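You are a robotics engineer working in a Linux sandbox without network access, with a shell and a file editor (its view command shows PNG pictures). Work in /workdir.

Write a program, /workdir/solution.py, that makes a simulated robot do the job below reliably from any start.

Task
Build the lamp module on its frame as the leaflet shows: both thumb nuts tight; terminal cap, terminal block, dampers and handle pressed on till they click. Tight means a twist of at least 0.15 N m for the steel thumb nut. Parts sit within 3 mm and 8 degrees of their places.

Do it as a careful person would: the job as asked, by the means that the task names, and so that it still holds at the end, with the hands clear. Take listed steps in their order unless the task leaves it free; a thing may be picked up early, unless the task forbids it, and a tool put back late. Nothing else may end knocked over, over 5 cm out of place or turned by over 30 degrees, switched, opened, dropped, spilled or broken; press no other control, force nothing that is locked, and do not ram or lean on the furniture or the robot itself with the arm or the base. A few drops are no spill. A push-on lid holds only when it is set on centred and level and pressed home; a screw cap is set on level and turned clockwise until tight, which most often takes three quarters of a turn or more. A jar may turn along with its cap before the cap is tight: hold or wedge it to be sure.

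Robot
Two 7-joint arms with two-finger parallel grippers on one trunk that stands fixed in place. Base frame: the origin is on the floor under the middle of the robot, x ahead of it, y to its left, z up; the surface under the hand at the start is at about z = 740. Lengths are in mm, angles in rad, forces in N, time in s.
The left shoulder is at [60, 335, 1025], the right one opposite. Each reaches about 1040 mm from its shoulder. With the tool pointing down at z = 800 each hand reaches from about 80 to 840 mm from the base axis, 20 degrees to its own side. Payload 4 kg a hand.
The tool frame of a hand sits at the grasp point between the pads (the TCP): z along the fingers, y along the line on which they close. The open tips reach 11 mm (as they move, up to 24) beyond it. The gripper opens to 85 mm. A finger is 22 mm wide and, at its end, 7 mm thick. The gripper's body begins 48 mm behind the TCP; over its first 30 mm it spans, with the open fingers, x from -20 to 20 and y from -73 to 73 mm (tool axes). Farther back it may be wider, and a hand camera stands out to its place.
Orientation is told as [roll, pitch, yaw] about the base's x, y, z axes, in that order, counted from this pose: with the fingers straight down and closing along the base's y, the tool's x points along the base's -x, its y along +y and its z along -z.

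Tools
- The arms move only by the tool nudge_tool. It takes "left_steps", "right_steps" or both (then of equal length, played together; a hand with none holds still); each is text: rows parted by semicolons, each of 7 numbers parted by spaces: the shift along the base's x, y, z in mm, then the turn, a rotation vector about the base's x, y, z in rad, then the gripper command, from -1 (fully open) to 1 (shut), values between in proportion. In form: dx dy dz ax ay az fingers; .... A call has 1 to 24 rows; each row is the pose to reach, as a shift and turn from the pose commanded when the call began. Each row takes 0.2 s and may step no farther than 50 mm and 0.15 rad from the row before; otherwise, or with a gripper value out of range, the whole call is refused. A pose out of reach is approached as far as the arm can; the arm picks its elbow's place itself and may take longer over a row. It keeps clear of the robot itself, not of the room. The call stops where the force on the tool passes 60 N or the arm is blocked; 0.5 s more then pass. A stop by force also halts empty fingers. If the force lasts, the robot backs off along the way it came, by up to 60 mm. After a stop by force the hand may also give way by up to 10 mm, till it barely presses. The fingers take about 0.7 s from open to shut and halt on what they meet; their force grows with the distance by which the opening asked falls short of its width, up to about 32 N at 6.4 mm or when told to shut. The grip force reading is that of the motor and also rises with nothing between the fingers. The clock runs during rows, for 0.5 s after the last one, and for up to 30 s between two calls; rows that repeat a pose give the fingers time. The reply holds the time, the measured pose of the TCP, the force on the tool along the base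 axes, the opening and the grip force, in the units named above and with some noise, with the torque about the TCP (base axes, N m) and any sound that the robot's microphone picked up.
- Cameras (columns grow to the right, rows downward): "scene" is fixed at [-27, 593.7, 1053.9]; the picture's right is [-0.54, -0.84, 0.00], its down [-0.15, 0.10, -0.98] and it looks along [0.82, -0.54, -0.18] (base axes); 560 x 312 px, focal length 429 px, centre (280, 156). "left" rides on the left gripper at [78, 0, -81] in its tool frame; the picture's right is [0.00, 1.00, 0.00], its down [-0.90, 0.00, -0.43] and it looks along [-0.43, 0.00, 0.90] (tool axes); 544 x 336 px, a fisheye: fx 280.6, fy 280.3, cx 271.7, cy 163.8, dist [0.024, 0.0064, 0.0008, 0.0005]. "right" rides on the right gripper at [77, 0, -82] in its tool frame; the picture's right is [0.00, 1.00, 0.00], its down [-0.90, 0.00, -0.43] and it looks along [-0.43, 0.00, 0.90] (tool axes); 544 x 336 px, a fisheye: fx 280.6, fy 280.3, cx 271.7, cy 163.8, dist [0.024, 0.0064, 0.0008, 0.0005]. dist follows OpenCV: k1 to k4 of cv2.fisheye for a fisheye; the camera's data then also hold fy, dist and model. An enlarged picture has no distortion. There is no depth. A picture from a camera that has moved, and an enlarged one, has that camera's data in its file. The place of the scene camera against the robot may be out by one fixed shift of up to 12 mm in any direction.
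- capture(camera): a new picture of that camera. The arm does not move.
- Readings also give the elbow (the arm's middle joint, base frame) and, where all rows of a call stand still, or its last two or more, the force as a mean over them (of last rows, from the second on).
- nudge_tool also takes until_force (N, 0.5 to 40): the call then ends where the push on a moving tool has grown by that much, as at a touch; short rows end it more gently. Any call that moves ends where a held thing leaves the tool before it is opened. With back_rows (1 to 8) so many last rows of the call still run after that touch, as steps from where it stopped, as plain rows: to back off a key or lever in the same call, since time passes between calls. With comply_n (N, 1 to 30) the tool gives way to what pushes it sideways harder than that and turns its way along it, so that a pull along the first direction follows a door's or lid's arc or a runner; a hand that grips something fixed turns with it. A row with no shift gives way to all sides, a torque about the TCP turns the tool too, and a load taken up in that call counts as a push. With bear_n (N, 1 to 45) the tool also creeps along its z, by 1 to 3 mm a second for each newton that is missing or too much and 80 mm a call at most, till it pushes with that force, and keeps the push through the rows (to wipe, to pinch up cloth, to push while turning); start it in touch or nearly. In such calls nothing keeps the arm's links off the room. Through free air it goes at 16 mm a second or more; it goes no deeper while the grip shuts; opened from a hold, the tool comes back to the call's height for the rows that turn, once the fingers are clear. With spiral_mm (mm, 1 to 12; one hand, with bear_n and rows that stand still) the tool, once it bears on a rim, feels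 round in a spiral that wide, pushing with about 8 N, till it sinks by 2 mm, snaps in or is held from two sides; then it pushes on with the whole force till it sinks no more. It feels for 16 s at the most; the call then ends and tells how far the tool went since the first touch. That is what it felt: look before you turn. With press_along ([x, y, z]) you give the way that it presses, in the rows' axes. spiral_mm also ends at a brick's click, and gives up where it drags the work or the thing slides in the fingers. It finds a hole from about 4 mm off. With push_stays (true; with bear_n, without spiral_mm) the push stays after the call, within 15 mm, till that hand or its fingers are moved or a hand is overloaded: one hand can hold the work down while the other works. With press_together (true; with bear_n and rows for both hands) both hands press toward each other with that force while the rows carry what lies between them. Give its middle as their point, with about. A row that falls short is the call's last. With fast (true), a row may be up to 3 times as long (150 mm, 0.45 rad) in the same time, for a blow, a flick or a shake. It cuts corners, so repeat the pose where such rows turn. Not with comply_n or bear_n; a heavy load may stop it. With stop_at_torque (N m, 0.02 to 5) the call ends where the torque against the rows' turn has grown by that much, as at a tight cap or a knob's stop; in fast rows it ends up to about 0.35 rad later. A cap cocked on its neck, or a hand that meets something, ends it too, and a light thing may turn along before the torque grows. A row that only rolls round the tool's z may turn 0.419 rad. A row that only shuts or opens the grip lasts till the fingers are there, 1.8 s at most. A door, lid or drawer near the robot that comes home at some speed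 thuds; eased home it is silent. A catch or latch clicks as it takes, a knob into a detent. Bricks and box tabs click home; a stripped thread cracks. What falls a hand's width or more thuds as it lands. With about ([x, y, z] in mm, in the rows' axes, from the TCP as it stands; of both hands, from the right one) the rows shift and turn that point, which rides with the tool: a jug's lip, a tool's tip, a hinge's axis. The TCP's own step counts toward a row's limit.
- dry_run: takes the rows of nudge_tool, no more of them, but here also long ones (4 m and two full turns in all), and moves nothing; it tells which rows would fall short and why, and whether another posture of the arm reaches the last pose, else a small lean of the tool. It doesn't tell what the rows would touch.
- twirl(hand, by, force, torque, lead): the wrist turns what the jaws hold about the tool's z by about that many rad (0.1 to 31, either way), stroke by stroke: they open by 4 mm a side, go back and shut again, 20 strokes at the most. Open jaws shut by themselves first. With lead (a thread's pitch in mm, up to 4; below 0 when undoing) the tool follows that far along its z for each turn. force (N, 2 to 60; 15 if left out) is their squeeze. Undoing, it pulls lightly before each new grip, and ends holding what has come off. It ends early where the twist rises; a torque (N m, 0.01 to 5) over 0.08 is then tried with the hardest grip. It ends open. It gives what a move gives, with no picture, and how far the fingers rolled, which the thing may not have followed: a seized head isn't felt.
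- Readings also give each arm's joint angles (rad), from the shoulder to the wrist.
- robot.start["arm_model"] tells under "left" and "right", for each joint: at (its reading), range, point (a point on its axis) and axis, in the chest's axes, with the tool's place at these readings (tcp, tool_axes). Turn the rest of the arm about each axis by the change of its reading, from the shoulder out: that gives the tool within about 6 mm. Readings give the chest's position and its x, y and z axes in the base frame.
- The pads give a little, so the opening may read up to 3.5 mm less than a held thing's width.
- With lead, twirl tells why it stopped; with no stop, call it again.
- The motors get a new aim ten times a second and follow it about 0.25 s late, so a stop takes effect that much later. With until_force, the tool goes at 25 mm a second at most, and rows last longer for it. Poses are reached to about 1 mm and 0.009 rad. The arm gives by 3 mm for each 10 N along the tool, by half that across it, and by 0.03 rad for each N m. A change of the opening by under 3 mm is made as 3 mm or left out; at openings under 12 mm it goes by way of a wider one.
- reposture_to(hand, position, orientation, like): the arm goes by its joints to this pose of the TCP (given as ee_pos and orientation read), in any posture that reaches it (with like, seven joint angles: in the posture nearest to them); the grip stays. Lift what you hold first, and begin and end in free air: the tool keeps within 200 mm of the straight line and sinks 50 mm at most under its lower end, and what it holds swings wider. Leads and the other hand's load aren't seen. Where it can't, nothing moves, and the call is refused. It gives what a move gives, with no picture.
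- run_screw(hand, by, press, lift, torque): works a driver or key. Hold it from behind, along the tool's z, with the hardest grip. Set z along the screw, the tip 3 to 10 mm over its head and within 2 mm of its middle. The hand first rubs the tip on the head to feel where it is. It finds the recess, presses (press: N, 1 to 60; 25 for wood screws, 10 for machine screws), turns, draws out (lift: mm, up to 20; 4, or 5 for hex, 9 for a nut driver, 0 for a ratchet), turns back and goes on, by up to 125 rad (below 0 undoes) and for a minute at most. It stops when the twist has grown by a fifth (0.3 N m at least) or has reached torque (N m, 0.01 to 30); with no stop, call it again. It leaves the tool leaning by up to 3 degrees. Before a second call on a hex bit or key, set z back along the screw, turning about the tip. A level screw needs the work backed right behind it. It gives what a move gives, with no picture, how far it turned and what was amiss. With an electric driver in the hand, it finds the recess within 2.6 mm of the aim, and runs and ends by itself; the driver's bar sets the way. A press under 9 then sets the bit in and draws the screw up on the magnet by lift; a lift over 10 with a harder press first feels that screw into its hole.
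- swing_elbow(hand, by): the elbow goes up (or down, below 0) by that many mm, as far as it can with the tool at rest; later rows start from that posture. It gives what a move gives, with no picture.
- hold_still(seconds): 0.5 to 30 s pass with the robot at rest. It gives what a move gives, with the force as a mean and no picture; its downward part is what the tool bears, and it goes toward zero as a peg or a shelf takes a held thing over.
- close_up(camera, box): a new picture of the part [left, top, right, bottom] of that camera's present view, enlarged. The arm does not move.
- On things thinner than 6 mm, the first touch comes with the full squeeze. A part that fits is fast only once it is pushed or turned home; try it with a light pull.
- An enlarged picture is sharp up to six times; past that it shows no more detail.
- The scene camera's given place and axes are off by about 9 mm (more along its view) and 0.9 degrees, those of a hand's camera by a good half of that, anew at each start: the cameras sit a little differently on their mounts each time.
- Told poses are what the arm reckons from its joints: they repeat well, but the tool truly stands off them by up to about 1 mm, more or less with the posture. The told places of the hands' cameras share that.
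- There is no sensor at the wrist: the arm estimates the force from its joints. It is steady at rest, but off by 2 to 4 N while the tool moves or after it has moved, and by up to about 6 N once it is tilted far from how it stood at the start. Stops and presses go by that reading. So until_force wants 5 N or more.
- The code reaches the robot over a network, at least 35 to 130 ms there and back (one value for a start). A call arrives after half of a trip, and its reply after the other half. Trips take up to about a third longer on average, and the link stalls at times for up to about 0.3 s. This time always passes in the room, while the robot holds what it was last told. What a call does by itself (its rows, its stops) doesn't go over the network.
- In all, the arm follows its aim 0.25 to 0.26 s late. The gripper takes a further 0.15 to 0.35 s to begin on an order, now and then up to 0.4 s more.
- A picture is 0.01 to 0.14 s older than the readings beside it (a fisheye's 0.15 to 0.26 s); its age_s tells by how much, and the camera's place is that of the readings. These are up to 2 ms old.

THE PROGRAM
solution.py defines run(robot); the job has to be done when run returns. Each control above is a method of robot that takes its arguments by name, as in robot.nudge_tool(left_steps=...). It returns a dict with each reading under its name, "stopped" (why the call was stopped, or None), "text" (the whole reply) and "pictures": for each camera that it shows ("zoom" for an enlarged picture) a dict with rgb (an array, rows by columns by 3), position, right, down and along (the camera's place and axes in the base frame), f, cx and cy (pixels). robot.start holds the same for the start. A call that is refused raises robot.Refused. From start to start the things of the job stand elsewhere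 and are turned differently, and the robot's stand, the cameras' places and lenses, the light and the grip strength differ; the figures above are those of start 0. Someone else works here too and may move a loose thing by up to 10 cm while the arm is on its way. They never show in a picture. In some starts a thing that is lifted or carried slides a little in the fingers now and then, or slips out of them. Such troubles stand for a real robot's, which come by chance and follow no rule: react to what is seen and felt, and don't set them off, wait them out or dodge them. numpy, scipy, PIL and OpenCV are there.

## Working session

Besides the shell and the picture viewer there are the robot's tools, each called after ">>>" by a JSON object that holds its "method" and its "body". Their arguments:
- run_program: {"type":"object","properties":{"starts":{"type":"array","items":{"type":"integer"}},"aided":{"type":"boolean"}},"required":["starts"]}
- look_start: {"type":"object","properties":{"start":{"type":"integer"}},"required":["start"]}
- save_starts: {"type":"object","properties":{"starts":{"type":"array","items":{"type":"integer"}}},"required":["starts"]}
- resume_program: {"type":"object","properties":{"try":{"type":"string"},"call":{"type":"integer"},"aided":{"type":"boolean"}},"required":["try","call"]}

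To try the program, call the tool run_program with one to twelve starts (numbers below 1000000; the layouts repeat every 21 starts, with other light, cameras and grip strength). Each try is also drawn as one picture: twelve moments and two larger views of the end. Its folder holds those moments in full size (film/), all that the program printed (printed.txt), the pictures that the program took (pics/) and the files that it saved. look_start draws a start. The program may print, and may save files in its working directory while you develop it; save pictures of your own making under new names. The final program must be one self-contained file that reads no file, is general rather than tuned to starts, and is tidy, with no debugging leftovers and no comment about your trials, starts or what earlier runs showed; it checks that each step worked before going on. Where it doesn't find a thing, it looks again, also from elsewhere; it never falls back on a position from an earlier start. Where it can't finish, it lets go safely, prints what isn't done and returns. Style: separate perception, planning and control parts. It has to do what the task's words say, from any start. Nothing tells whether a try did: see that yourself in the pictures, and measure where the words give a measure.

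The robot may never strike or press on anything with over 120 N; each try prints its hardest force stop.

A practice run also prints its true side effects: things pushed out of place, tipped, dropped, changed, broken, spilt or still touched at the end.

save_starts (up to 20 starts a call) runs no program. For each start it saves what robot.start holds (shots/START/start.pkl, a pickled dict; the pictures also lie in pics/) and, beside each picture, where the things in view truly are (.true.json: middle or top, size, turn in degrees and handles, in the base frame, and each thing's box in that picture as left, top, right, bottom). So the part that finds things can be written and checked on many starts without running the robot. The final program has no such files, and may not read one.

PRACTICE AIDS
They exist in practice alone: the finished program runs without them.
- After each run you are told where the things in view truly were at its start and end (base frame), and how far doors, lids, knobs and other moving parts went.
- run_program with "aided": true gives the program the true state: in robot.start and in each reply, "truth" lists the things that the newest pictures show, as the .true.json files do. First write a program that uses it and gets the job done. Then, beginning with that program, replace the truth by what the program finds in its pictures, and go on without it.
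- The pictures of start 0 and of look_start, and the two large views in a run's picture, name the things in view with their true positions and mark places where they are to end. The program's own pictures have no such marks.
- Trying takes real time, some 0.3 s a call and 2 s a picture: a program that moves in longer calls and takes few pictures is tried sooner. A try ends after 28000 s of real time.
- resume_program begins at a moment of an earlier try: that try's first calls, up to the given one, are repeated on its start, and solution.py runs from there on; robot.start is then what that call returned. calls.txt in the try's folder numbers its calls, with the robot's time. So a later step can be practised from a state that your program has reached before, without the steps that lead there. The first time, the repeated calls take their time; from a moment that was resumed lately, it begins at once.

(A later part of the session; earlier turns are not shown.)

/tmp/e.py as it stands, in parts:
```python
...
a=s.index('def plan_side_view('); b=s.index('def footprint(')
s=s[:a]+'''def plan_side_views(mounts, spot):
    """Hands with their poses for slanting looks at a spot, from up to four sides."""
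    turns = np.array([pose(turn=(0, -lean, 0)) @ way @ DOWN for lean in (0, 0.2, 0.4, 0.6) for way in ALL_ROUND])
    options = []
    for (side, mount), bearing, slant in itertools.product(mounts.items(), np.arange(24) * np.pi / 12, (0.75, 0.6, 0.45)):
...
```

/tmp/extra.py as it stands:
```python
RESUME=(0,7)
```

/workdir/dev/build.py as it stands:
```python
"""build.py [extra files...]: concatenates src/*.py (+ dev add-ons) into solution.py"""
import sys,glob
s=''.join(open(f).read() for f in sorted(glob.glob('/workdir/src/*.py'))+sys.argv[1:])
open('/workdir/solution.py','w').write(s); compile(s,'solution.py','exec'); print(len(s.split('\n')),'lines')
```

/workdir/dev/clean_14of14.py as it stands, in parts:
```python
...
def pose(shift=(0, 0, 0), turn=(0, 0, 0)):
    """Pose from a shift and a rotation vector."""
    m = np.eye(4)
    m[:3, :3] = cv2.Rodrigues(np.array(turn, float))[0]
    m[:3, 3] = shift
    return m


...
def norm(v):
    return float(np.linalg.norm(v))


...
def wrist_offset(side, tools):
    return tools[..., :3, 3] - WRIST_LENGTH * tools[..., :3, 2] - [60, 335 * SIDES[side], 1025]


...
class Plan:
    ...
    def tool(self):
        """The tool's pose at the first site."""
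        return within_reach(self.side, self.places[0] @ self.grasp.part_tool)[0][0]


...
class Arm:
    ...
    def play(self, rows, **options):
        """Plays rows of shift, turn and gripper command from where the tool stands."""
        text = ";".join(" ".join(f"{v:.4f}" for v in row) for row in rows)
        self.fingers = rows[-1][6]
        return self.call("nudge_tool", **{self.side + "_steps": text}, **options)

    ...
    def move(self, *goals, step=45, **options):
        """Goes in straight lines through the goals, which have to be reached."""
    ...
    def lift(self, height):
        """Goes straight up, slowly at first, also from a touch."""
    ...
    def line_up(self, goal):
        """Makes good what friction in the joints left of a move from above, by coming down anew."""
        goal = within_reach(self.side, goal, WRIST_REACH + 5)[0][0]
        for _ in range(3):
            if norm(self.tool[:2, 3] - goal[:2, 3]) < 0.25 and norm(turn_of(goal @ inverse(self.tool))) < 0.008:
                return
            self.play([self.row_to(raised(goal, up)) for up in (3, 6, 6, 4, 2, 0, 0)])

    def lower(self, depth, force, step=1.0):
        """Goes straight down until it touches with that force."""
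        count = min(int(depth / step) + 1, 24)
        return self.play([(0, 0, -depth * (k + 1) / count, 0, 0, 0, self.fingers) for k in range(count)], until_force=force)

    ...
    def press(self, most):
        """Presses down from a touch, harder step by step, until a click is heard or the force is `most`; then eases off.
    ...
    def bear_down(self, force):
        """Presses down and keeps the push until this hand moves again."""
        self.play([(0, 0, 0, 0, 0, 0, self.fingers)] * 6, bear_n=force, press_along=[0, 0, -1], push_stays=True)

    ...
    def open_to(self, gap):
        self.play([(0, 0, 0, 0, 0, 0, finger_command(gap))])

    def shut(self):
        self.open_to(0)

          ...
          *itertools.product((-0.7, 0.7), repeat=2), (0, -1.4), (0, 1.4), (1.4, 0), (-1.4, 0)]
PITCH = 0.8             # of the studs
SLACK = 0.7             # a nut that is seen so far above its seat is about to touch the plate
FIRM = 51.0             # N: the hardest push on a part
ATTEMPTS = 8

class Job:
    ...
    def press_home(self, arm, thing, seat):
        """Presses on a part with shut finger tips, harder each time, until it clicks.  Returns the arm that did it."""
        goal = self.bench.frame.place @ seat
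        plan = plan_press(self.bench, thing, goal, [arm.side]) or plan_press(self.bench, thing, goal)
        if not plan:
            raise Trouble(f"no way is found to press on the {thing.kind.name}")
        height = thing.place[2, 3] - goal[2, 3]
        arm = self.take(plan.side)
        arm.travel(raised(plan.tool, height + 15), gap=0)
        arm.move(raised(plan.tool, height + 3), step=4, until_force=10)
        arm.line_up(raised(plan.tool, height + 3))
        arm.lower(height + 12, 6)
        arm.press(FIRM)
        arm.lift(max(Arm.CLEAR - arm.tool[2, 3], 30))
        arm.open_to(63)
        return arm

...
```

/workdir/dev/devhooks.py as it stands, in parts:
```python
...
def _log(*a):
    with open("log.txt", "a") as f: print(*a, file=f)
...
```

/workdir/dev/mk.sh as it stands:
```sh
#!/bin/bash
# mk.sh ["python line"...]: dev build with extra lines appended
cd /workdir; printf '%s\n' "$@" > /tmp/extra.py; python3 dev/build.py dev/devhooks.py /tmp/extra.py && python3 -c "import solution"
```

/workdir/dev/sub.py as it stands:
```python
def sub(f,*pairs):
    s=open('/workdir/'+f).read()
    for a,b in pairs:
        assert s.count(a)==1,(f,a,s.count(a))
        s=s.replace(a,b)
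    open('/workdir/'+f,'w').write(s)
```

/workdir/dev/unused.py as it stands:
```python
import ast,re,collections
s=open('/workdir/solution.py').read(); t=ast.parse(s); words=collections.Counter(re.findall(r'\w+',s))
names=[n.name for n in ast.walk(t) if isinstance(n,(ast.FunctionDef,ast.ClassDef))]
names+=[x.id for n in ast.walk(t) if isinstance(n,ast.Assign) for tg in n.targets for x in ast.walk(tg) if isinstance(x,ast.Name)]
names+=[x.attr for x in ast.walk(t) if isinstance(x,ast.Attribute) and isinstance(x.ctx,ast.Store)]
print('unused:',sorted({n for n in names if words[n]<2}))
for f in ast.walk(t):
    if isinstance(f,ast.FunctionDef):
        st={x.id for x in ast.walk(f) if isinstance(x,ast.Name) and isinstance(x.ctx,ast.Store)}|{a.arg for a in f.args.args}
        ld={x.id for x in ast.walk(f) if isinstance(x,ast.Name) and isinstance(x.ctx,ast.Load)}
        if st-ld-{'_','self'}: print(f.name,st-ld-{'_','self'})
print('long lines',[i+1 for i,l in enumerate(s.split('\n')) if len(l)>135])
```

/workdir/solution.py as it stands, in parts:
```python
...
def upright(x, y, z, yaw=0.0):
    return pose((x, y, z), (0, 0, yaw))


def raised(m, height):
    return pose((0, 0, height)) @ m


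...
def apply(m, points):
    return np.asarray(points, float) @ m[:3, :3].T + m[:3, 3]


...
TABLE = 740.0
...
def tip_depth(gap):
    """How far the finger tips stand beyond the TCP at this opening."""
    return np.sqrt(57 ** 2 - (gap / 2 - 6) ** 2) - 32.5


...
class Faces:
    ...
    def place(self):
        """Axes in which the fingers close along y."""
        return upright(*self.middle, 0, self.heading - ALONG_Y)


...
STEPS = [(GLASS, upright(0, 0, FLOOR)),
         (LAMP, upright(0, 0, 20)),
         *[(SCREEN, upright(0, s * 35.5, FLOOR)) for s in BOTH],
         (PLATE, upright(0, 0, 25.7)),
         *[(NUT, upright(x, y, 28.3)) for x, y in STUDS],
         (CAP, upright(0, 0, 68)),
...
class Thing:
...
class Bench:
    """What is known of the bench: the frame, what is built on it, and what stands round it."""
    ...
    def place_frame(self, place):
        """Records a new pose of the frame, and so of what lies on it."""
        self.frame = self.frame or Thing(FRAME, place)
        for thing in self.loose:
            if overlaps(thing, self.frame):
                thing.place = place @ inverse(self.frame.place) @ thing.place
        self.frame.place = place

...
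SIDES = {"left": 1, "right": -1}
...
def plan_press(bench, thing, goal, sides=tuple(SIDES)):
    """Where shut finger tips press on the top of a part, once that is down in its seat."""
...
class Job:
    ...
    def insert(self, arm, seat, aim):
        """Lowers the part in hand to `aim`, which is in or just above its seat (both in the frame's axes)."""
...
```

>>> {"method": "resume_program", "body": {"try": "036_start101", "call": 652}}

```text
start 101: the program ran to its end; ended at 1398 s after 36 calls; force stops 0; side effects: none; picture: runs/037_start101/film.png
truly, at the start (base frame, mm): lamp frame middle [679.0, 19.0, 759.0], turned -99.0 degrees; front glass middle [575.0, 136.0, 745.0], turned -71.0 degrees; vent screen middle [772.0, -144.0, 762.0], turned -4.0 degrees; vent screen middle [769.0, -179.0, 762.0], turned -4.0 degrees; reflector lamp middle [799.0, 144.0, 768.0], turned -77.0 degrees; clamp plate middle [702.0, 191.0, 747.0], turned -116.0 degrees; air duct middle [766.0, -217.0, 764.0], turned -4.0 degrees; hour counter card middle [764.0, -254.0, 762.0], turned -4.0 degrees; steel thumb nut middle [529.0, 272.0, 755.0], turned -106.0 degrees; blue damper middle [575.0, -90.0, 748.0], turned -82.0 degrees; steel thumb nut middle [748.0, 361.0, 755.0], turned -66.0 degrees; blue damper middle [681.0, -168.0, 748.0], turned -78.0 degrees; terminal cap middle [776.0, 253.0, 748.0], turned -110.0 degrees; terminal block middle [797.0, -81.0, 752.0], turned -120.0 degrees; lamp handle middle [590.0, -197.0, 759.0], turned -66.0 degrees; slotted parts holder middle [768.0, -199.0, 748.0], turned -94.0 degrees
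truly, at the end (base frame, mm): lamp frame middle [683.0, 21.0, 759.0], turned -98.0 degrees; vent screen middle [719.0, 20.0, 760.0], turned -98.0 degrees; vent screen middle [648.0, 30.0, 760.0], turned -98.0 degrees; reflector lamp middle [683.0, 25.0, 788.0], turned -98.0 degrees; clamp plate middle [683.0, 25.0, 774.0], turned -98.0 degrees; air duct middle [675.0, -31.0, 762.0], turned -8.0 degrees; hour counter card middle [653.0, -47.0, 760.0], turned -8.0 degrees; steel thumb nut middle [688.0, 63.0, 784.0], turned 146.0 degrees; blue damper middle [660.0, 83.0, 754.0], turned 0.0 degrees; steel thumb nut middle [678.0, -13.0, 784.0], turned -135.0 degrees; terminal cap middle [683.0, 25.0, 816.0], turned 152.0 degrees; terminal block middle [693.0, -53.0, 758.0], turned -97.0 degrees; lamp handle middle [590.0, -197.0, 759.0], turned -66.0 degrees; lamp module leaflet middle [988.0, 103.0, 873.0], turned -77.0 degrees; slotted parts holder middle [767.0, -199.0, 748.0], turned -94.0 degrees
```

```bash
cd /workdir && cp dev/clean_14of14.py solution.py; sed -e 's/ yaw=[-0-9.]*//; s/ T=\[[^]]*\]//; s/gap=0.0//; s/r nudge//' runs/037_start101/all.txt | cut -c1-230 | grep -v "^#[0-9]* t=[0-9.]*  {} pos=.*, [-0-9].[0-9]\] " ; grep BEAR runs/037_start101/log.txt | cut -c1-700 | head -1
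```

```text
#1 t=1334.8  {} pos=[724.3, 75.7, 798.3] F=[2.1, -0.7, -2.1]  []
#3 t=1339.2  {'until_force': 6} pos=[724.9, 77.6, 789.2] F=[2.6, 0.9, 0.8]  ["stopped in row 13 (right hand): the force on the tool changed by as much as was asked; the commanded pose now lies on the row's li"]
#6 t=1343.5  {} pos=[724.2, 77.5, 788.6] F=[2.0, 1.4, 12.4]  []
#7 t=1344.9  {} pos=[724.8, 78.0, 788.4] F=[2.2, 1.5, 16.6]  []
#8 t=1346.3  {} pos=[724.9, 78.0, 788.2] F=[1.8, 1.2, 20.2]  []
#9 t=1347.7  {} pos=[724.8, 78.0, 788.1] F=[1.4, 0.9, 24.0]  []
#10 t=1350.8  {'bear_n': 40, 'press_along': [-0.24425739505498925, -0.0795689979650216, -0.9664404273020625]} pos=[725.1, 78.1, 789.4] F=[0.7, 0.4, 0.8]  ['stops so far: 1', 'stopped in row 10 (right hand): the arm was blocked; th
#11 t=1352.0 r hold_ {'seconds': 0.5} pos=[725.2, 78.2, 789.4] F=[0.7, 0.3, 1.1]  ['stops so far: 1']
#12 t=1354.2  {} pos=[725.3, 78.1, 837.5] F=[2.5, 0.7, -0.5]  ['stops so far: 1']
#13 t=1355.6  {} pos=[725.0, 78.0, 847.2] F=[3.6, -0.6, -2.0]  ['stops so far: 1']
#15 t=1362.1  {'until_force': 6} pos=[725.1, 76.9, 789.2] F=[1.1, 0.7, 1.6]  ['stops so far: 1', "stopped in row 11 (right hand): the force on the tool changed by as much as was asked; the commanded pose now lies on the row's li"]
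#18 t=1366.3  {} pos=[724.6, 76.9, 788.7] F=[1.1, 0.8, 12.6]  ['stops so far: 1']
#19 t=1367.7  {} pos=[724.7, 77.3, 788.6] F=[2.4, 1.6, 16.4]  ['stops so far: 1']
#20 t=1369.1  {} pos=[724.9, 77.4, 788.3] F=[0.6, 1.0, 20.7]  ['stops so far: 1']
#21 t=1370.5  {} pos=[724.9, 77.4, 788.3] F=[0.4, 0.9, 24.3]  ['stops so far: 1']
#22 t=1373.7  {'bear_n': 45, 'press_along': [-0.2191594188085713, -0.11030112535940255, -0.9694342736317603]} pos=[725.7, 77.4, 789.3] F=[2.2, 1.1, 2.5]  ['stops so far: 2', 'stopped in row 10 (right hand): the arm was blocked; th
#23 t=1374.8 r hold_ {'seconds': 0.5} pos=[726.0, 77.6, 789.1] F=[1.4, -0.1, 3.6]  ['stops so far: 2']
#24 t=1377.0  {} pos=[725.1, 77.5, 836.9] F=[1.9, 1.2, -1.7]  ['stops so far: 2']
#25 t=1378.3  {} pos=[725.8, 77.3, 846.9] F=[1.9, 0.5, -1.2]  ['stops so far: 2']
#28 t=1386.0  {} pos=[724.8, 76.2, 792.1] F=[2.2, 0.5, -0.3]  ['stops so far: 2']
#29 t=1388.0  {} pos=[723.9, 77.2, 792.0] F=[0.7, 0.8, -0.5]  ['stops so far: 2']
#30 t=1390.3  {'until_force': 6} pos=[724.1, 77.5, 789.2] F=[0.6, -1.0, 2.1]  ['stops so far: 2', "stopped in row 8 (right hand): the force on the tool changed by as much as was asked; the commanded pose now lies on the row's lin"
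#31 t=1394.4  {'bear_n': 45, 'press_along': [-0.20975361838055256, -0.12176595989039891, -0.9701425001453319]} pos=[724.5, 78.6, 789.2] F=[-0.7, -0.3, 3.1]  ['stops so far: 3', 'stopped in row 15 (right hand): the arm was blocked;
#32 t=1395.5 r hold_ {'seconds': 0.5} pos=[724.6, 78.6, 789.2] F=[-0.4, -0.2, 2.9]  ['stops so far: 3']
#33 t=1397.7  {} pos=[724.8, 78.1, 837.2] F=[2.9, 0.8, -2.2]  ['stops so far: 3']
BEAR [ -6.8  -2.2 -27. ] ['t: 1350.8', 'right_ee_pos: [725.1, 78.1, 789.4]', 'right_orientation: [0.012, 0.344, -2.351]', 'right_ft_force: [0.7, 0.4, 0.8]', 'right_mean force: [-0.59, -1.2, 38.08]', 'right_ft_torque: [-0.03, -0.02, 0.17]', 'right_finger_gap: 0.0', 'right_grip_force: 26.2', 'right_joint angles: [0.445, 1.171, -0.223, 0.777, 0.159, 0.871, 0.208]', 'right_elbow: [411.9, -168.0, 1190.1]', "right joints allow a turn about the tool's z of: [3.665, -3.142]", 'stops so far: 1', 'stopped in row 10 (right hand): the arm was blocked; the commanded pose is now the measured one']
```

```bash
cd /workdir; md5sum solution.py dev/clean_14of14.py; grep BEAR runs/037_start101/log.txt | grep -o "mean force: \[[^]]*\]"; grep -c heard runs/037_start101/all.txt; grep heard runs/037_start101/all.txt | cut -c1-60; grep -o "heard[^']*" runs/037_start101/log.txt; grep -n "def press" -A18 src/g_arm.py
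```

```text
0698d9655db9089eb4977ffe759d84d5  solution.py
0698d9655db9089eb4977ffe759d84d5  dev/clean_14of14.py
mean force: [-0.59, -1.2, 38.08]
mean force: [-2.77, -1.93, 42.33]
mean force: [-2.72, -1.92, 34.33]
0
142:    def press(self, most):
143-        """Presses down from a touch, harder step by step, until a click is heard or the force is `most`; then eases off.
144-
145-        The outstretched arm gives outward under load, so the aim is led inward to keep the push straight.
146-        """
147-        idle, clicks, total = self.force, self.clicks, np.zeros(3)
148-        outward = wrist_offset(self.side, self.tool)[:2] / norm(wrist_offset(self.side, self.tool)[:2])
149-        for _ in range(18):
150-            push = self.force - idle
151-            if self.clicks > clicks or push[2] > most:
152-                break
153-            depth = np.clip(0.8 * (most + 1 - push[2]), 2, 4.5)
154-            step = np.append(0.35 * push[:2] - 0.25 * depth * outward, -depth)
155-            if self.play([(*step * share, 0, 0, 0, self.fingers) for share in (0.5, 1, 1, 1)])["stopped"]:
156-                return
157-            total += step
158-        self.play([(*-total * share, 0, 0, 0, self.fingers) for share in np.linspace(0.125, 1, 8)])
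159-
160-    def bear_down(self, force):
```

```bash
cd /workdir && cat > dev/p6.py <<'E'
# press plans per part and hand over frame poses: cost, contact offset from the part's middle, lean
import sys; sys.path.insert(0,'/workdir')
from solution import *
for x,y,deg in ((683,24,-98),(666,57,-98),(713,74,-97),(703,43,-76),(659,41,-90),(687,40,-102),(702,73,-91),(674,44,-79)):
    out=[]
    for k,(kind,seat) in enumerate(STEPS):
        if kind.fastening!='click': continue
        b=Bench(); b.place_frame(upright(x,y,TABLE,np.radians(deg))); b.built=STEPS[:k]
        goal=b.frame.place@seat; t=Thing(kind,raised(goal,1.5)); b.loose=[t]; s=kind.name.split()[-1][:3]
        for side in SIDES:
            p=plan_press(b,t,goal,[side])
            if not p: s+=' %s:-'%side[0]; continue
            g=p.grasp.part_tool; lean=np.arcsin(g[2,0]); c=apply(g,(-11*np.sign(round(lean,3)),0,tip_depth(0)))
            s+=' %s:%.1f(%.0f,%.0f|%.1f)'%(side[0],p.cost,c[0],c[1],lean)
        out.append(s)
    print(x,y,deg,'  '.join(out))
E
python3 dev/p6.py
```

```text
683 24 -98 cap l:0.3(0,0|0.0) r:0.8(0,0|0.2)  blo l:0.8(0,0|0.2) r:0.3(4,0|0.0)  dam l:0.6(0,0|-0.1) r:1.1(0,0|0.2)  dam l:0.7(0,0|0.1) r:1.3(-1,0|0.3)  han l:0.0(0,0|0.0) r:1.1(0,0|0.3)
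666 57 -98 cap l:0.0(0,0|0.0) r:0.8(0,0|0.2)  blo l:0.6(0,0|0.1) r:0.3(4,0|0.0)  dam l:0.6(0,0|-0.1) r:1.1(0,0|0.2)  dam l:0.6(0,0|-0.1) r:1.3(-1,0|0.3)  han l:0.0(0,0|0.0) r:1.1(0,0|0.3)
713 74 -97 cap l:0.5(0,0|0.0) r:1.1(0,0|0.3)  blo l:0.8(0,0|0.2) r:1.3(0,0|0.2)  dam l:0.6(0,0|-0.1) r:1.7(0,0|0.3)  dam l:0.8(0,0|0.2) r:2.3(0,0|0.4)  han l:0.0(0,0|0.0) r:1.6(0,0|0.4)
703 43 -76 cap l:0.6(0,0|0.1) r:0.9(0,0|0.2)  blo l:1.1(0,0|0.3) r:1.1(0,0|0.3)  dam l:0.6(0,0|-0.1) r:1.2(0,0|0.2)  dam l:0.6(0,0|-0.1) r:1.7(0,0|0.3)  han l:0.0(0,0|0.0) r:1.1(0,0|0.3)
659 41 -90 cap l:0.0(0,0|0.0) r:0.6(0,0|0.1)  blo l:0.7(0,0|0.1) r:0.3(4,0|0.0)  dam l:0.6(0,0|-0.1) r:0.8(0,0|0.1)  dam l:0.6(0,0|-0.1) r:1.1(0,0|0.2)  han l:0.0(0,0|0.0) r:0.8(0,0|0.2)
687 40 -102 cap l:0.2(0,0|0.0) r:0.8(0,0|0.2)  blo l:0.8(0,0|0.2) r:0.4(4,0|0.0)  dam l:0.6(0,0|-0.1) r:1.2(0,0|0.2)  dam l:0.7(0,0|0.1) r:1.5(-1,0|0.3)  han l:0.0(0,0|0.0) r:1.1(0,0|0.3)
702 73 -91 cap l:0.2(0,0|0.0) r:1.1(0,0|0.3)  blo l:0.8(0,0|0.2) r:1.1(0,0|0.3)  dam l:0.6(0,0|-0.1) r:1.5(0,0|0.3)  dam l:0.6(0,0|0.1) r:2.0(0,0|0.4)  han l:0.0(0,0|0.0) r:1.5(0,0|0.4)
674 44 -79 cap l:0.0(0,0|0.0) r:0.8(0,0|0.2)  blo l:0.8(0,0|0.2) r:0.8(0,0|0.2)  dam l:0.6(0,0|-0.1) r:1.1(0,0|0.1)  dam l:0.6(0,0|-0.1) r:1.5(0,0|0.3)  han l:0.0(0,0|0.0) r:0.8(0,0|0.2)
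```

```bash
cd /workdir; cat > dev/x12.py <<'E'
# dev: touch heights along the lean, then presses at several shifts
def _run(robot):
    arm = Arm(robot, "right"); arm.fingers = 1.0; home = arm.tool.copy(); way = home[:2, 2] / norm(home[:2, 2])
    def touch_at(s):
        goal = pose((*(s * way), 3)) @ home
        arm.lift(10); arm.move(raised(goal, 5), goal, step=4); arm.line_up(goal); r = arm.lower(12, 6, 0.6)
        d = [t["centre"] for t in r.get("truth", []) if "damper" in t["name"] and t["centre"][0] > 700]
        edge = min((apply(arm.tool, (x, 0, tip_depth(0))) for x in (-11, 11)), key=lambda p: p[2])
        _log("TOUCH", s, "edge", edge.round(1), "F", arm.force, "damper", d)
    arm.lift(60); arm.open_to(63); r = robot.capture(camera="right"); arm.shut()
    _log("TRUE", [(t["name"], t["centre"], t.get("tilt")) for t in r.get("truth", []) if "damper" in t["name"] or "plate" in t["name"]])
    for s in (6, 4, 2, 0, -2, -4, -6, -8, -10, -12, -14): touch_at(s)
    for s in (0, -1.5, -3, -4.5, -6):
        touch_at(s); arm.press(FIRM)
        if arm.clicks: break
    arm.lift(50)
E
python3 dev/build.py dev/devhooks.py dev/x12.py && python3 -c "import solution"
```

```text
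2351 lines
```

>>> {"method": "resume_program", "body": {"try": "036_start101", "call": 652, "aided": true}}

```text
start 101: the program ran to its end; ended at 1586 s after 132 calls; force stops 0; side effects: none; picture: runs/038_start101/film.png
truly, at the start (base frame, mm): lamp frame middle [679.0, 19.0, 759.0], turned -99.0 degrees; front glass middle [575.0, 136.0, 745.0], turned -71.0 degrees; vent screen middle [772.0, -144.0, 762.0], turned -4.0 degrees; vent screen middle [769.0, -179.0, 762.0], turned -4.0 degrees; reflector lamp middle [799.0, 144.0, 768.0], turned -77.0 degrees; clamp plate middle [702.0, 191.0, 747.0], turned -116.0 degrees; air duct middle [766.0, -217.0, 764.0], turned -4.0 degrees; hour counter card middle [764.0, -254.0, 762.0], turned -4.0 degrees; steel thumb nut middle [529.0, 272.0, 755.0], turned -106.0 degrees; blue damper middle [575.0, -90.0, 748.0], turned -82.0 degrees; steel thumb nut middle [748.0, 361.0, 755.0], turned -66.0 degrees; blue damper middle [681.0, -168.0, 748.0], turned -78.0 degrees; terminal cap middle [776.0, 253.0, 748.0], turned -110.0 degrees; terminal block middle [797.0, -81.0, 752.0], turned -120.0 degrees; lamp handle middle [590.0, -197.0, 759.0], turned -66.0 degrees; slotted parts holder middle [768.0, -199.0, 748.0], turned -94.0 degrees
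truly, at the end (base frame, mm): lamp frame middle [673.0, 10.0, 759.0], turned -97.0 degrees; vent screen middle [709.0, 9.0, 760.0], turned -97.0 degrees; vent screen middle [638.0, 18.0, 760.0], turned -97.0 degrees; reflector lamp middle [673.0, 13.0, 788.0], turned -97.0 degrees; clamp plate middle [673.0, 13.0, 774.0], turned -97.0 degrees; air duct middle [667.0, -42.0, 762.0], turned -7.0 degrees; hour counter card middle [644.0, -60.0, 760.0], turned -7.0 degrees; steel thumb nut middle [678.0, 51.0, 784.0], turned 146.0 degrees; blue damper middle [649.0, 71.0, 754.0], turned 1.0 degrees; steel thumb nut middle [669.0, -25.0, 784.0], turned -134.0 degrees; terminal cap middle [673.0, 13.0, 816.0], turned 153.0 degrees; terminal block middle [684.0, -65.0, 758.0], turned -97.0 degrees; lamp handle middle [590.0, -197.0, 759.0], turned -66.0 degrees; lamp module leaflet middle [988.0, 103.0, 873.0], turned -77.0 degrees; slotted parts holder middle [767.0, -199.0, 748.0], turned -94.0 degrees
```

```bash
cd /workdir && cp dev/clean_14of14.py solution.py; grep -E "TOUCH|TRUE|press|Trace|Error" runs/038_start101/log.txt | cut -c1-220
```

```text
TRUE [('clamp plate', [682.0, 24.0, 774.0], 0), ('blue damper', [659.0, 82.0, 754.0], 0), ('blue damper', [721.0, 73.0, 755.0], 0)]
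TOUCH 6 edge [726.5  79.3 755.3] F [3.5 2.5 3.1] damper [[720.0, 73.0, 755.0]]
TOUCH 4 edge [725.3  76.9 762.4] F [1.7 1.3 3.1] damper [[721.0, 73.0, 755.0]]
TOUCH 2 edge [724.3  76.4 762.5] F [ 1.4 -0.3  0.6] damper [[721.0, 73.0, 755.0]]
TOUCH 0 edge [722.7  74.9 762.5] F [1.3 0.5 0.4] damper [[721.0, 74.0, 755.0]]
TOUCH -2 edge [720.9  73.2 762.7] F [1.6 0.8 0.5] damper [[721.0, 74.0, 755.0]]
TOUCH -4 edge [720.   71.9 762.6] F [0.7 0.4 1.1] damper [[721.0, 74.0, 755.0]]
TOUCH -6 edge [718.   70.1 762.5] F [0.4 1.  1. ] damper [[721.0, 74.0, 755.0]]
TOUCH -8 edge [717.1  68.7 762.6] F [1.1 1.1 2.3] damper [[721.0, 74.0, 755.0]]
TOUCH -10 edge [715.3  67.3 762.3] F [2.4 4.1 0.7] damper [[720.0, 73.0, 755.0]]
TOUCH -12 edge [714.6  66.3 762.5] F [3.4 1.1 1.8] damper [[719.0, 72.0, 755.0]]
TOUCH -14 edge [712.7  64.1 762.6] F [ 3.  -0.9  1.1] damper [[716.0, 70.0, 755.0]]
TOUCH 0 edge [722.8  74.6 755.1] F [1.8 3.6 2. ] damper [[716.0, 69.0, 755.0]]
    press 2,1,2 3,-1,2 1,-1,6 0,-2,10 0,-1,13 -2,-2,18 -1,-1,22 1,-1,26 -1,-1,30 -2,-3,2
TOUCH -1.5 edge [721.3  73.4 753.8] F [2.  0.3 0.7] damper [[714.0, 67.0, 755.0]]
    press 1,1,3 2,2,3 1,1,7 -0,1,12 -1,-1,16 -1,-0,20 1,1,24 -1,-1,28 -2,-1,33 -1,0,3
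TOUCH -3 edge [720.   73.3 754.4] F [2.1 2.2 0.6] damper [[714.0, 67.0, 755.0]]
    press 1,1,3 3,1,4 0,0,8 -0,-0,12 0,0,16 -1,-2,21 -1,-1,24 0,-0,28 -1,-1,32 -2,-2,2
TOUCH -4.5 edge [719.4  71.7 754. ] F [1.  0.4 1.2] damper [[712.0, 65.0, 755.0]]
    press 3,2,1 2,2,3 0,1,8 0,1,11 -1,-0,16 -1,-1,20 -2,-1,25 0,-1,28 -1,-0,32 -1,1,1
TOUCH -6 edge [718.7  70.4 755.2] F [0.9 3.  1.3] damper [[712.0, 65.0, 755.0]]
    press 2,0,2 3,1,3 2,-0,7 0,-1,11 -0,-1,16 0,-1,19 -1,-1,24 -2,-1,28 -1,-1,32 0,-1,1
```

```bash
cd /workdir; python3 - <<'E'
import sys; sys.path.insert(0,'dev')
from sub import sub
sub('dev/x12.py',("    for s in (6, 4, 2, 0, -2, -4, -6, -8, -10, -12, -14): touch_at(s)\n",""),("(0, -1.5, -3, -4.5, -6)","(0, -1.2, -2.4, -3.6, -5)"),
("""        if arm.clicks: break
""","""        if not arm.clicks:
            touch_at(s); outward = wrist_offset(arm.side, arm.tool)[:2] / norm(wrist_offset(arm.side, arm.tool)[:2]); along = np.append(-0.25 * outward, -1)
            r = arm.play([(0, 0, 0, 0, 0, 0, 1)] * 20, bear_n=45, press_along=[float(v) for v in along / norm(along)])
            _log("    press bear", [l for l in r["text"].splitlines() if "right_mean" in l or "heard" in l])
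        if arm.clicks: break
"""))
E
python3 dev/build.py dev/devhooks.py dev/x12.py && python3 -c "import solution"
```

```text
2354 lines
```

>>> {"method": "resume_program", "body": {"try": "036_start101", "call": 652, "aided": true}}

```text
start 101: the program ran to its end; ended at 1407 s after 41 calls; force stops 0; side effects: none; picture: runs/039_start101/film.png
truly, at the start (base frame, mm): lamp frame middle [679.0, 19.0, 759.0], turned -99.0 degrees; front glass middle [575.0, 136.0, 745.0], turned -71.0 degrees; vent screen middle [772.0, -144.0, 762.0], turned -4.0 degrees; vent screen middle [769.0, -179.0, 762.0], turned -4.0 degrees; reflector lamp middle [799.0, 144.0, 768.0], turned -77.0 degrees; clamp plate middle [702.0, 191.0, 747.0], turned -116.0 degrees; air duct middle [766.0, -217.0, 764.0], turned -4.0 degrees; hour counter card middle [764.0, -254.0, 762.0], turned -4.0 degrees; steel thumb nut middle [529.0, 272.0, 755.0], turned -106.0 degrees; blue damper middle [575.0, -90.0, 748.0], turned -82.0 degrees; steel thumb nut middle [748.0, 361.0, 755.0], turned -66.0 degrees; blue damper middle [681.0, -168.0, 748.0], turned -78.0 degrees; terminal cap middle [776.0, 253.0, 748.0], turned -110.0 degrees; terminal block middle [797.0, -81.0, 752.0], turned -120.0 degrees; lamp handle middle [590.0, -197.0, 759.0], turned -66.0 degrees; slotted parts holder middle [768.0, -199.0, 748.0], turned -94.0 degrees
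truly, at the end (base frame, mm): lamp frame middle [683.0, 21.0, 759.0], turned -98.0 degrees; vent screen middle [719.0, 20.0, 760.0], turned -98.0 degrees; vent screen middle [648.0, 29.0, 760.0], turned -98.0 degrees; reflector lamp middle [684.0, 25.0, 788.0], turned -98.0 degrees; clamp plate middle [683.0, 25.0, 774.0], turned -98.0 degrees; air duct middle [675.0, -31.0, 762.0], turned -8.0 degrees; hour counter card middle [653.0, -47.0, 760.0], turned -8.0 degrees; steel thumb nut middle [689.0, 63.0, 784.0], turned 145.0 degrees; blue damper middle [660.0, 83.0, 754.0], turned 0.0 degrees; steel thumb nut middle [678.0, -13.0, 784.0], turned -135.0 degrees; blue damper middle [722.0, 74.0, 754.0], turned -40.0 degrees; terminal cap middle [684.0, 25.0, 816.0], turned 152.0 degrees; terminal block middle [693.0, -53.0, 758.0], turned -97.0 degrees; lamp handle middle [590.0, -197.0, 759.0], turned -66.0 degrees; lamp module leaflet middle [988.0, 103.0, 873.0], turned -77.0 degrees; slotted parts holder middle [767.0, -199.0, 748.0], turned -94.0 degrees
```

```bash
cd /workdir && cp dev/clean_14of14.py solution.py; grep -E "TOUCH|TRUE|press|Trace|Error" runs/039_start101/log.txt | grep -v "^      #" | cut -c1-220
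```

```text
TRUE [('clamp plate', [682.0, 24.0, 774.0], 0), ('blue damper', [659.0, 82.0, 754.0], 0), ('blue damper', [721.0, 73.0, 755.0], 0)]
TOUCH 0 edge [722.6  74.3 762.6] F [2.7 1.3 1.3] damper [[721.0, 73.0, 755.0]]
    press 1,0,4 -0,0,8 -0,0,11 -1,-0,16 -0,-0,20 -0,-1,24 -0,-1,28 -2,-1,0
TOUCH 0 edge [722.8  74.5 762.6] F [0.9 0.9 0.4] damper [[721.0, 74.0, 755.0]]
    press bear ['right_mean force: [-2.85, -1.66, 37.15]']
TOUCH -1.2 edge [722.2  73.7 762.4] F [0.7 1.3 0.9] damper [[722.0, 74.0, 755.0]]
    press 0,1,4 -0,0,8 -1,0,12 0,-0,16 1,0,19 -0,-1,23 -2,-2,28* 0,1,-1
```

```bash
cd /workdir; python3 - <<'E'
import sys; sys.path.insert(0,'dev')
from sub import sub
s=open('src/g_arm.py').read(); a=s.index('    def press(self, most):'); b=s.index('    def bear_down(')
open('src/g_arm.py','w').write(s[:a]+'''    def press(self, most):
        """Presses down from a touch, harder step by step, until a click is heard or the force is `most`; then eases off.

        The outstretched arm gives outward under load, so the aim is led inward to keep the push straight.
        It counts as blocked once it lags some 35 mm behind its aim, so the last of the push is asked for as a force.
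        """
        idle, clicks, total = self.force, self.clicks, np.zeros(3)
        outward = wrist_offset(self.side, self.tool)[:2] / norm(wrist_offset(self.side, self.tool)[:2])
        for _ in range(7):
            step = np.append(0.35 * (self.force - idle)[:2] - 1.1 * outward, -4.5)
            total += step
            stopped = self.play([(*step * share, 0, 0, 0, self.fingers) for share in (0.5, 1, 1, 1)])["stopped"]
            if stopped or self.clicks > clicks or self.force[2] - idle[2] > most:
                break
        else:
            self.play([(0, 0, 0, 0, 0, 0, self.fingers)] * 10, bear_n=most, press_along=(total / norm(total)).tolist())
        if self.force[2] - idle[2] > 5:
            self.play([(*-total * share, 0, 0, 0, self.fingers) for share in np.linspace(0.125, 1, 8)])

'''+s[b:])
sub('src/h_job.py',('''FIRM = 51.0             # N: the hardest push on a part
''','''FIRM = 45.0             # N: the hardest push on a part
'''),
('''PITCH = 0.8 ''','''PRESS_ASIDES = (0, 1.3, -1.3)       # tried in turn along the tool's x: a part that is pushed off its middle jams
PITCH = 0.8 '''),
('''        """Presses on a part with shut finger tips, harder each time, until it clicks.  Returns the arm that did it."""
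''','''        """Presses on a part with shut finger tips until it clicks.  Returns the arm that did it."""
'''),
('''        arm.move(raised(plan.tool, height + 3), step=4, until_force=10)
        arm.line_up(raised(plan.tool, height + 3))
        arm.lower(height + 12, 6)
        arm.press(FIRM)
''','''        for aside in PRESS_ASIDES:
            above = pose((*aside * plan.tool[:2, 0], height + 3)) @ plan.tool
            arm.move(above, step=4, until_force=10)
            arm.line_up(above)
            arm.lower(height + 12, 6)
            arm.press(FIRM)
            if self.clicks > self.clicks_before:
                break
            arm.lift(12)
'''))
E
dev/mk.sh "RESUME=(12,14)"; python3 -c "
import solution as s; print([(k,a.name) for k,(a,_) in enumerate(s.STEPS)][-4:])"; sed -n 600,628p runs/036_start101/calls.txt | awk '{printf "%s:%s:%s ", $1,$2,substr($4,1,2)}'
```

```text
2343 lines
[(10, 'hour counter card'), (11, 'damper'), (12, 'damper'), (13, 'handle')]
600:1247.6:nu 601:1249.7:nu 602:1251.7:nu 603:1253.8:nu 604:1256.3:nu 605:1257.7:nu 606:1259.1:nu 607:1260.5:nu 608:1261.9:nu 609:1263.4:nu 610:1265.6:nu 611:1268.0:nu 612:1269.4:nu 613:1270.5:ho 614:1270.6:cl 615:1271.1:cl 616:1275.9:nu 617:1277.2:nu 618:1280.2:nu 619:1281.3:ho 620:1281.5:cl 621:1282.6:nu 622:1284.6:nu 623:1286.2:nu 624:1287.3:ho 625:1287.4:cl 626:1289.1:nu 627:1293.3:nu 628:1294.5:ho 
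```

```bash
cd /workdir && dev/mk.sh "RESUME=(12,14)" "PRESS_ASIDES=(2.0,0,-1.3)"
```

```text
2344 lines
```

>>> {"method": "resume_program", "body": {"try": "036_start101", "call": 615}}

```text
start 101: the program ran to its end; ended at 1522 s after 165 calls; force stops 0; side effects: none; picture: runs/040_start101/film.png
truly, at the start (base frame, mm): lamp frame middle [679.0, 19.0, 759.0], turned -99.0 degrees; front glass middle [575.0, 136.0, 745.0], turned -71.0 degrees; vent screen middle [772.0, -144.0, 762.0], turned -4.0 degrees; vent screen middle [769.0, -179.0, 762.0], turned -4.0 degrees; reflector lamp middle [799.0, 144.0, 768.0], turned -77.0 degrees; clamp plate middle [702.0, 191.0, 747.0], turned -116.0 degrees; air duct middle [766.0, -217.0, 764.0], turned -4.0 degrees; hour counter card middle [764.0, -254.0, 762.0], turned -4.0 degrees; steel thumb nut middle [529.0, 272.0, 755.0], turned -106.0 degrees; blue damper middle [575.0, -90.0, 748.0], turned -82.0 degrees; steel thumb nut middle [748.0, 361.0, 755.0], turned -66.0 degrees; blue damper middle [681.0, -168.0, 748.0], turned -78.0 degrees; terminal cap middle [776.0, 253.0, 748.0], turned -110.0 degrees; terminal block middle [797.0, -81.0, 752.0], turned -120.0 degrees; lamp handle middle [590.0, -197.0, 759.0], turned -66.0 degrees; slotted parts holder middle [768.0, -199.0, 748.0], turned -94.0 degrees
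truly, at the end (base frame, mm): lamp frame middle [683.0, 21.0, 759.0], turned -98.0 degrees; vent screen middle [719.0, 19.0, 760.0], turned -98.0 degrees; vent screen middle [648.0, 29.0, 760.0], turned -98.0 degrees; reflector lamp middle [683.0, 24.0, 788.0], turned -98.0 degrees; clamp plate middle [683.0, 25.0, 774.0], turned -98.0 degrees; air duct middle [675.0, -31.0, 762.0], turned -8.0 degrees; hour counter card middle [652.0, -48.0, 760.0], turned -8.0 degrees; steel thumb nut middle [688.0, 62.0, 784.0], turned 145.0 degrees; blue damper middle [660.0, 82.0, 754.0], turned 0.0 degrees; steel thumb nut middle [678.0, -13.0, 784.0], turned -135.0 degrees; blue damper middle [721.0, 74.0, 754.0], turned -36.0 degrees; terminal cap middle [683.0, 24.0, 816.0], turned 152.0 degrees; terminal block middle [692.0, -53.0, 758.0], turned -98.0 degrees; lamp handle middle [693.0, 94.0, 766.0], turned -98.0 degrees; slotted parts holder middle [767.0, -199.0, 748.0], turned -94.0 degrees
The lamp module is built.
```

```bash
cd /workdir && cp dev/clean_14of14.py solution.py; grep -E "PRESS|press|IN_SEAT|TROUBLE|Trace|Error" runs/040_start101/log.txt | cut -c1-260
```

```text
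  IN_SEAT #81 damper (-0.01 0.13 1.59 | -0.000 0.003 0.000)
  PRESS_HOME #81 t=1386 right damper(720.67 72.76 747.51 | 0.003 0.001 -1.708) (-54.00 31.00 6.00 | 0.000 0.000 0.000)
      #97 t=1415.5 r nudge {'bear_n': 45.0, 'press_along': [-0.1922759247461274, -0.09299498773821072, -0.976924716146844]} pos=[725.9, 77.8, 789.3] yaw=-2.351 F=[0.4, 1.0, 2.4] T=[-0.18, 0.1, -0.18] gap=0.0 ['stops so far: 1', 'stopped in row 10 (right hand):
    press 2,1,6 1,0,9 0,1,13 0,1,18 -1,-0,22 -1,0,26 -1,-1,30 -0,1,3
    press -1,2,4 0,0,7 -1,-0,11 -1,-1,16 -0,-1,20 -1,-0,24* -1,2,-0
  IN_SEAT #114 damper (0.07 -0.20 -0.02 | 0.003 -0.003 0.000)
  IN_SEAT #143 handle (0.31 0.18 1.62 | -0.002 0.000 -0.000)
  PRESS_HOME #143 t=1489 left handle(693.22 93.29 747.70 | 0.001 0.004 -1.707) (-70.00 0.00 6.00 | 0.000 0.000 0.000)
    press -0,-0,6 -0,-0,10 -1,-0,15 -0,-0,19* 1,-1,-1
  IN_SEAT #161 handle (0.27 -0.17 0.00 | -0.003 -0.004 0.004)
```

```bash
cd /workdir && python3 dev/build.py && python3 -c "import solution" && python3 dev/unused.py; grep -n "open(\|pickle\|truth\|imwrite\|TODO\|_log" solution.py; cp solution.py dev/clean_candidate.py; md5sum solution.py
```

```text
2208 lines
unused: ['run']
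long lines []
8aa82689c3a66009f8ab621b7f63fb83  solution.py
```

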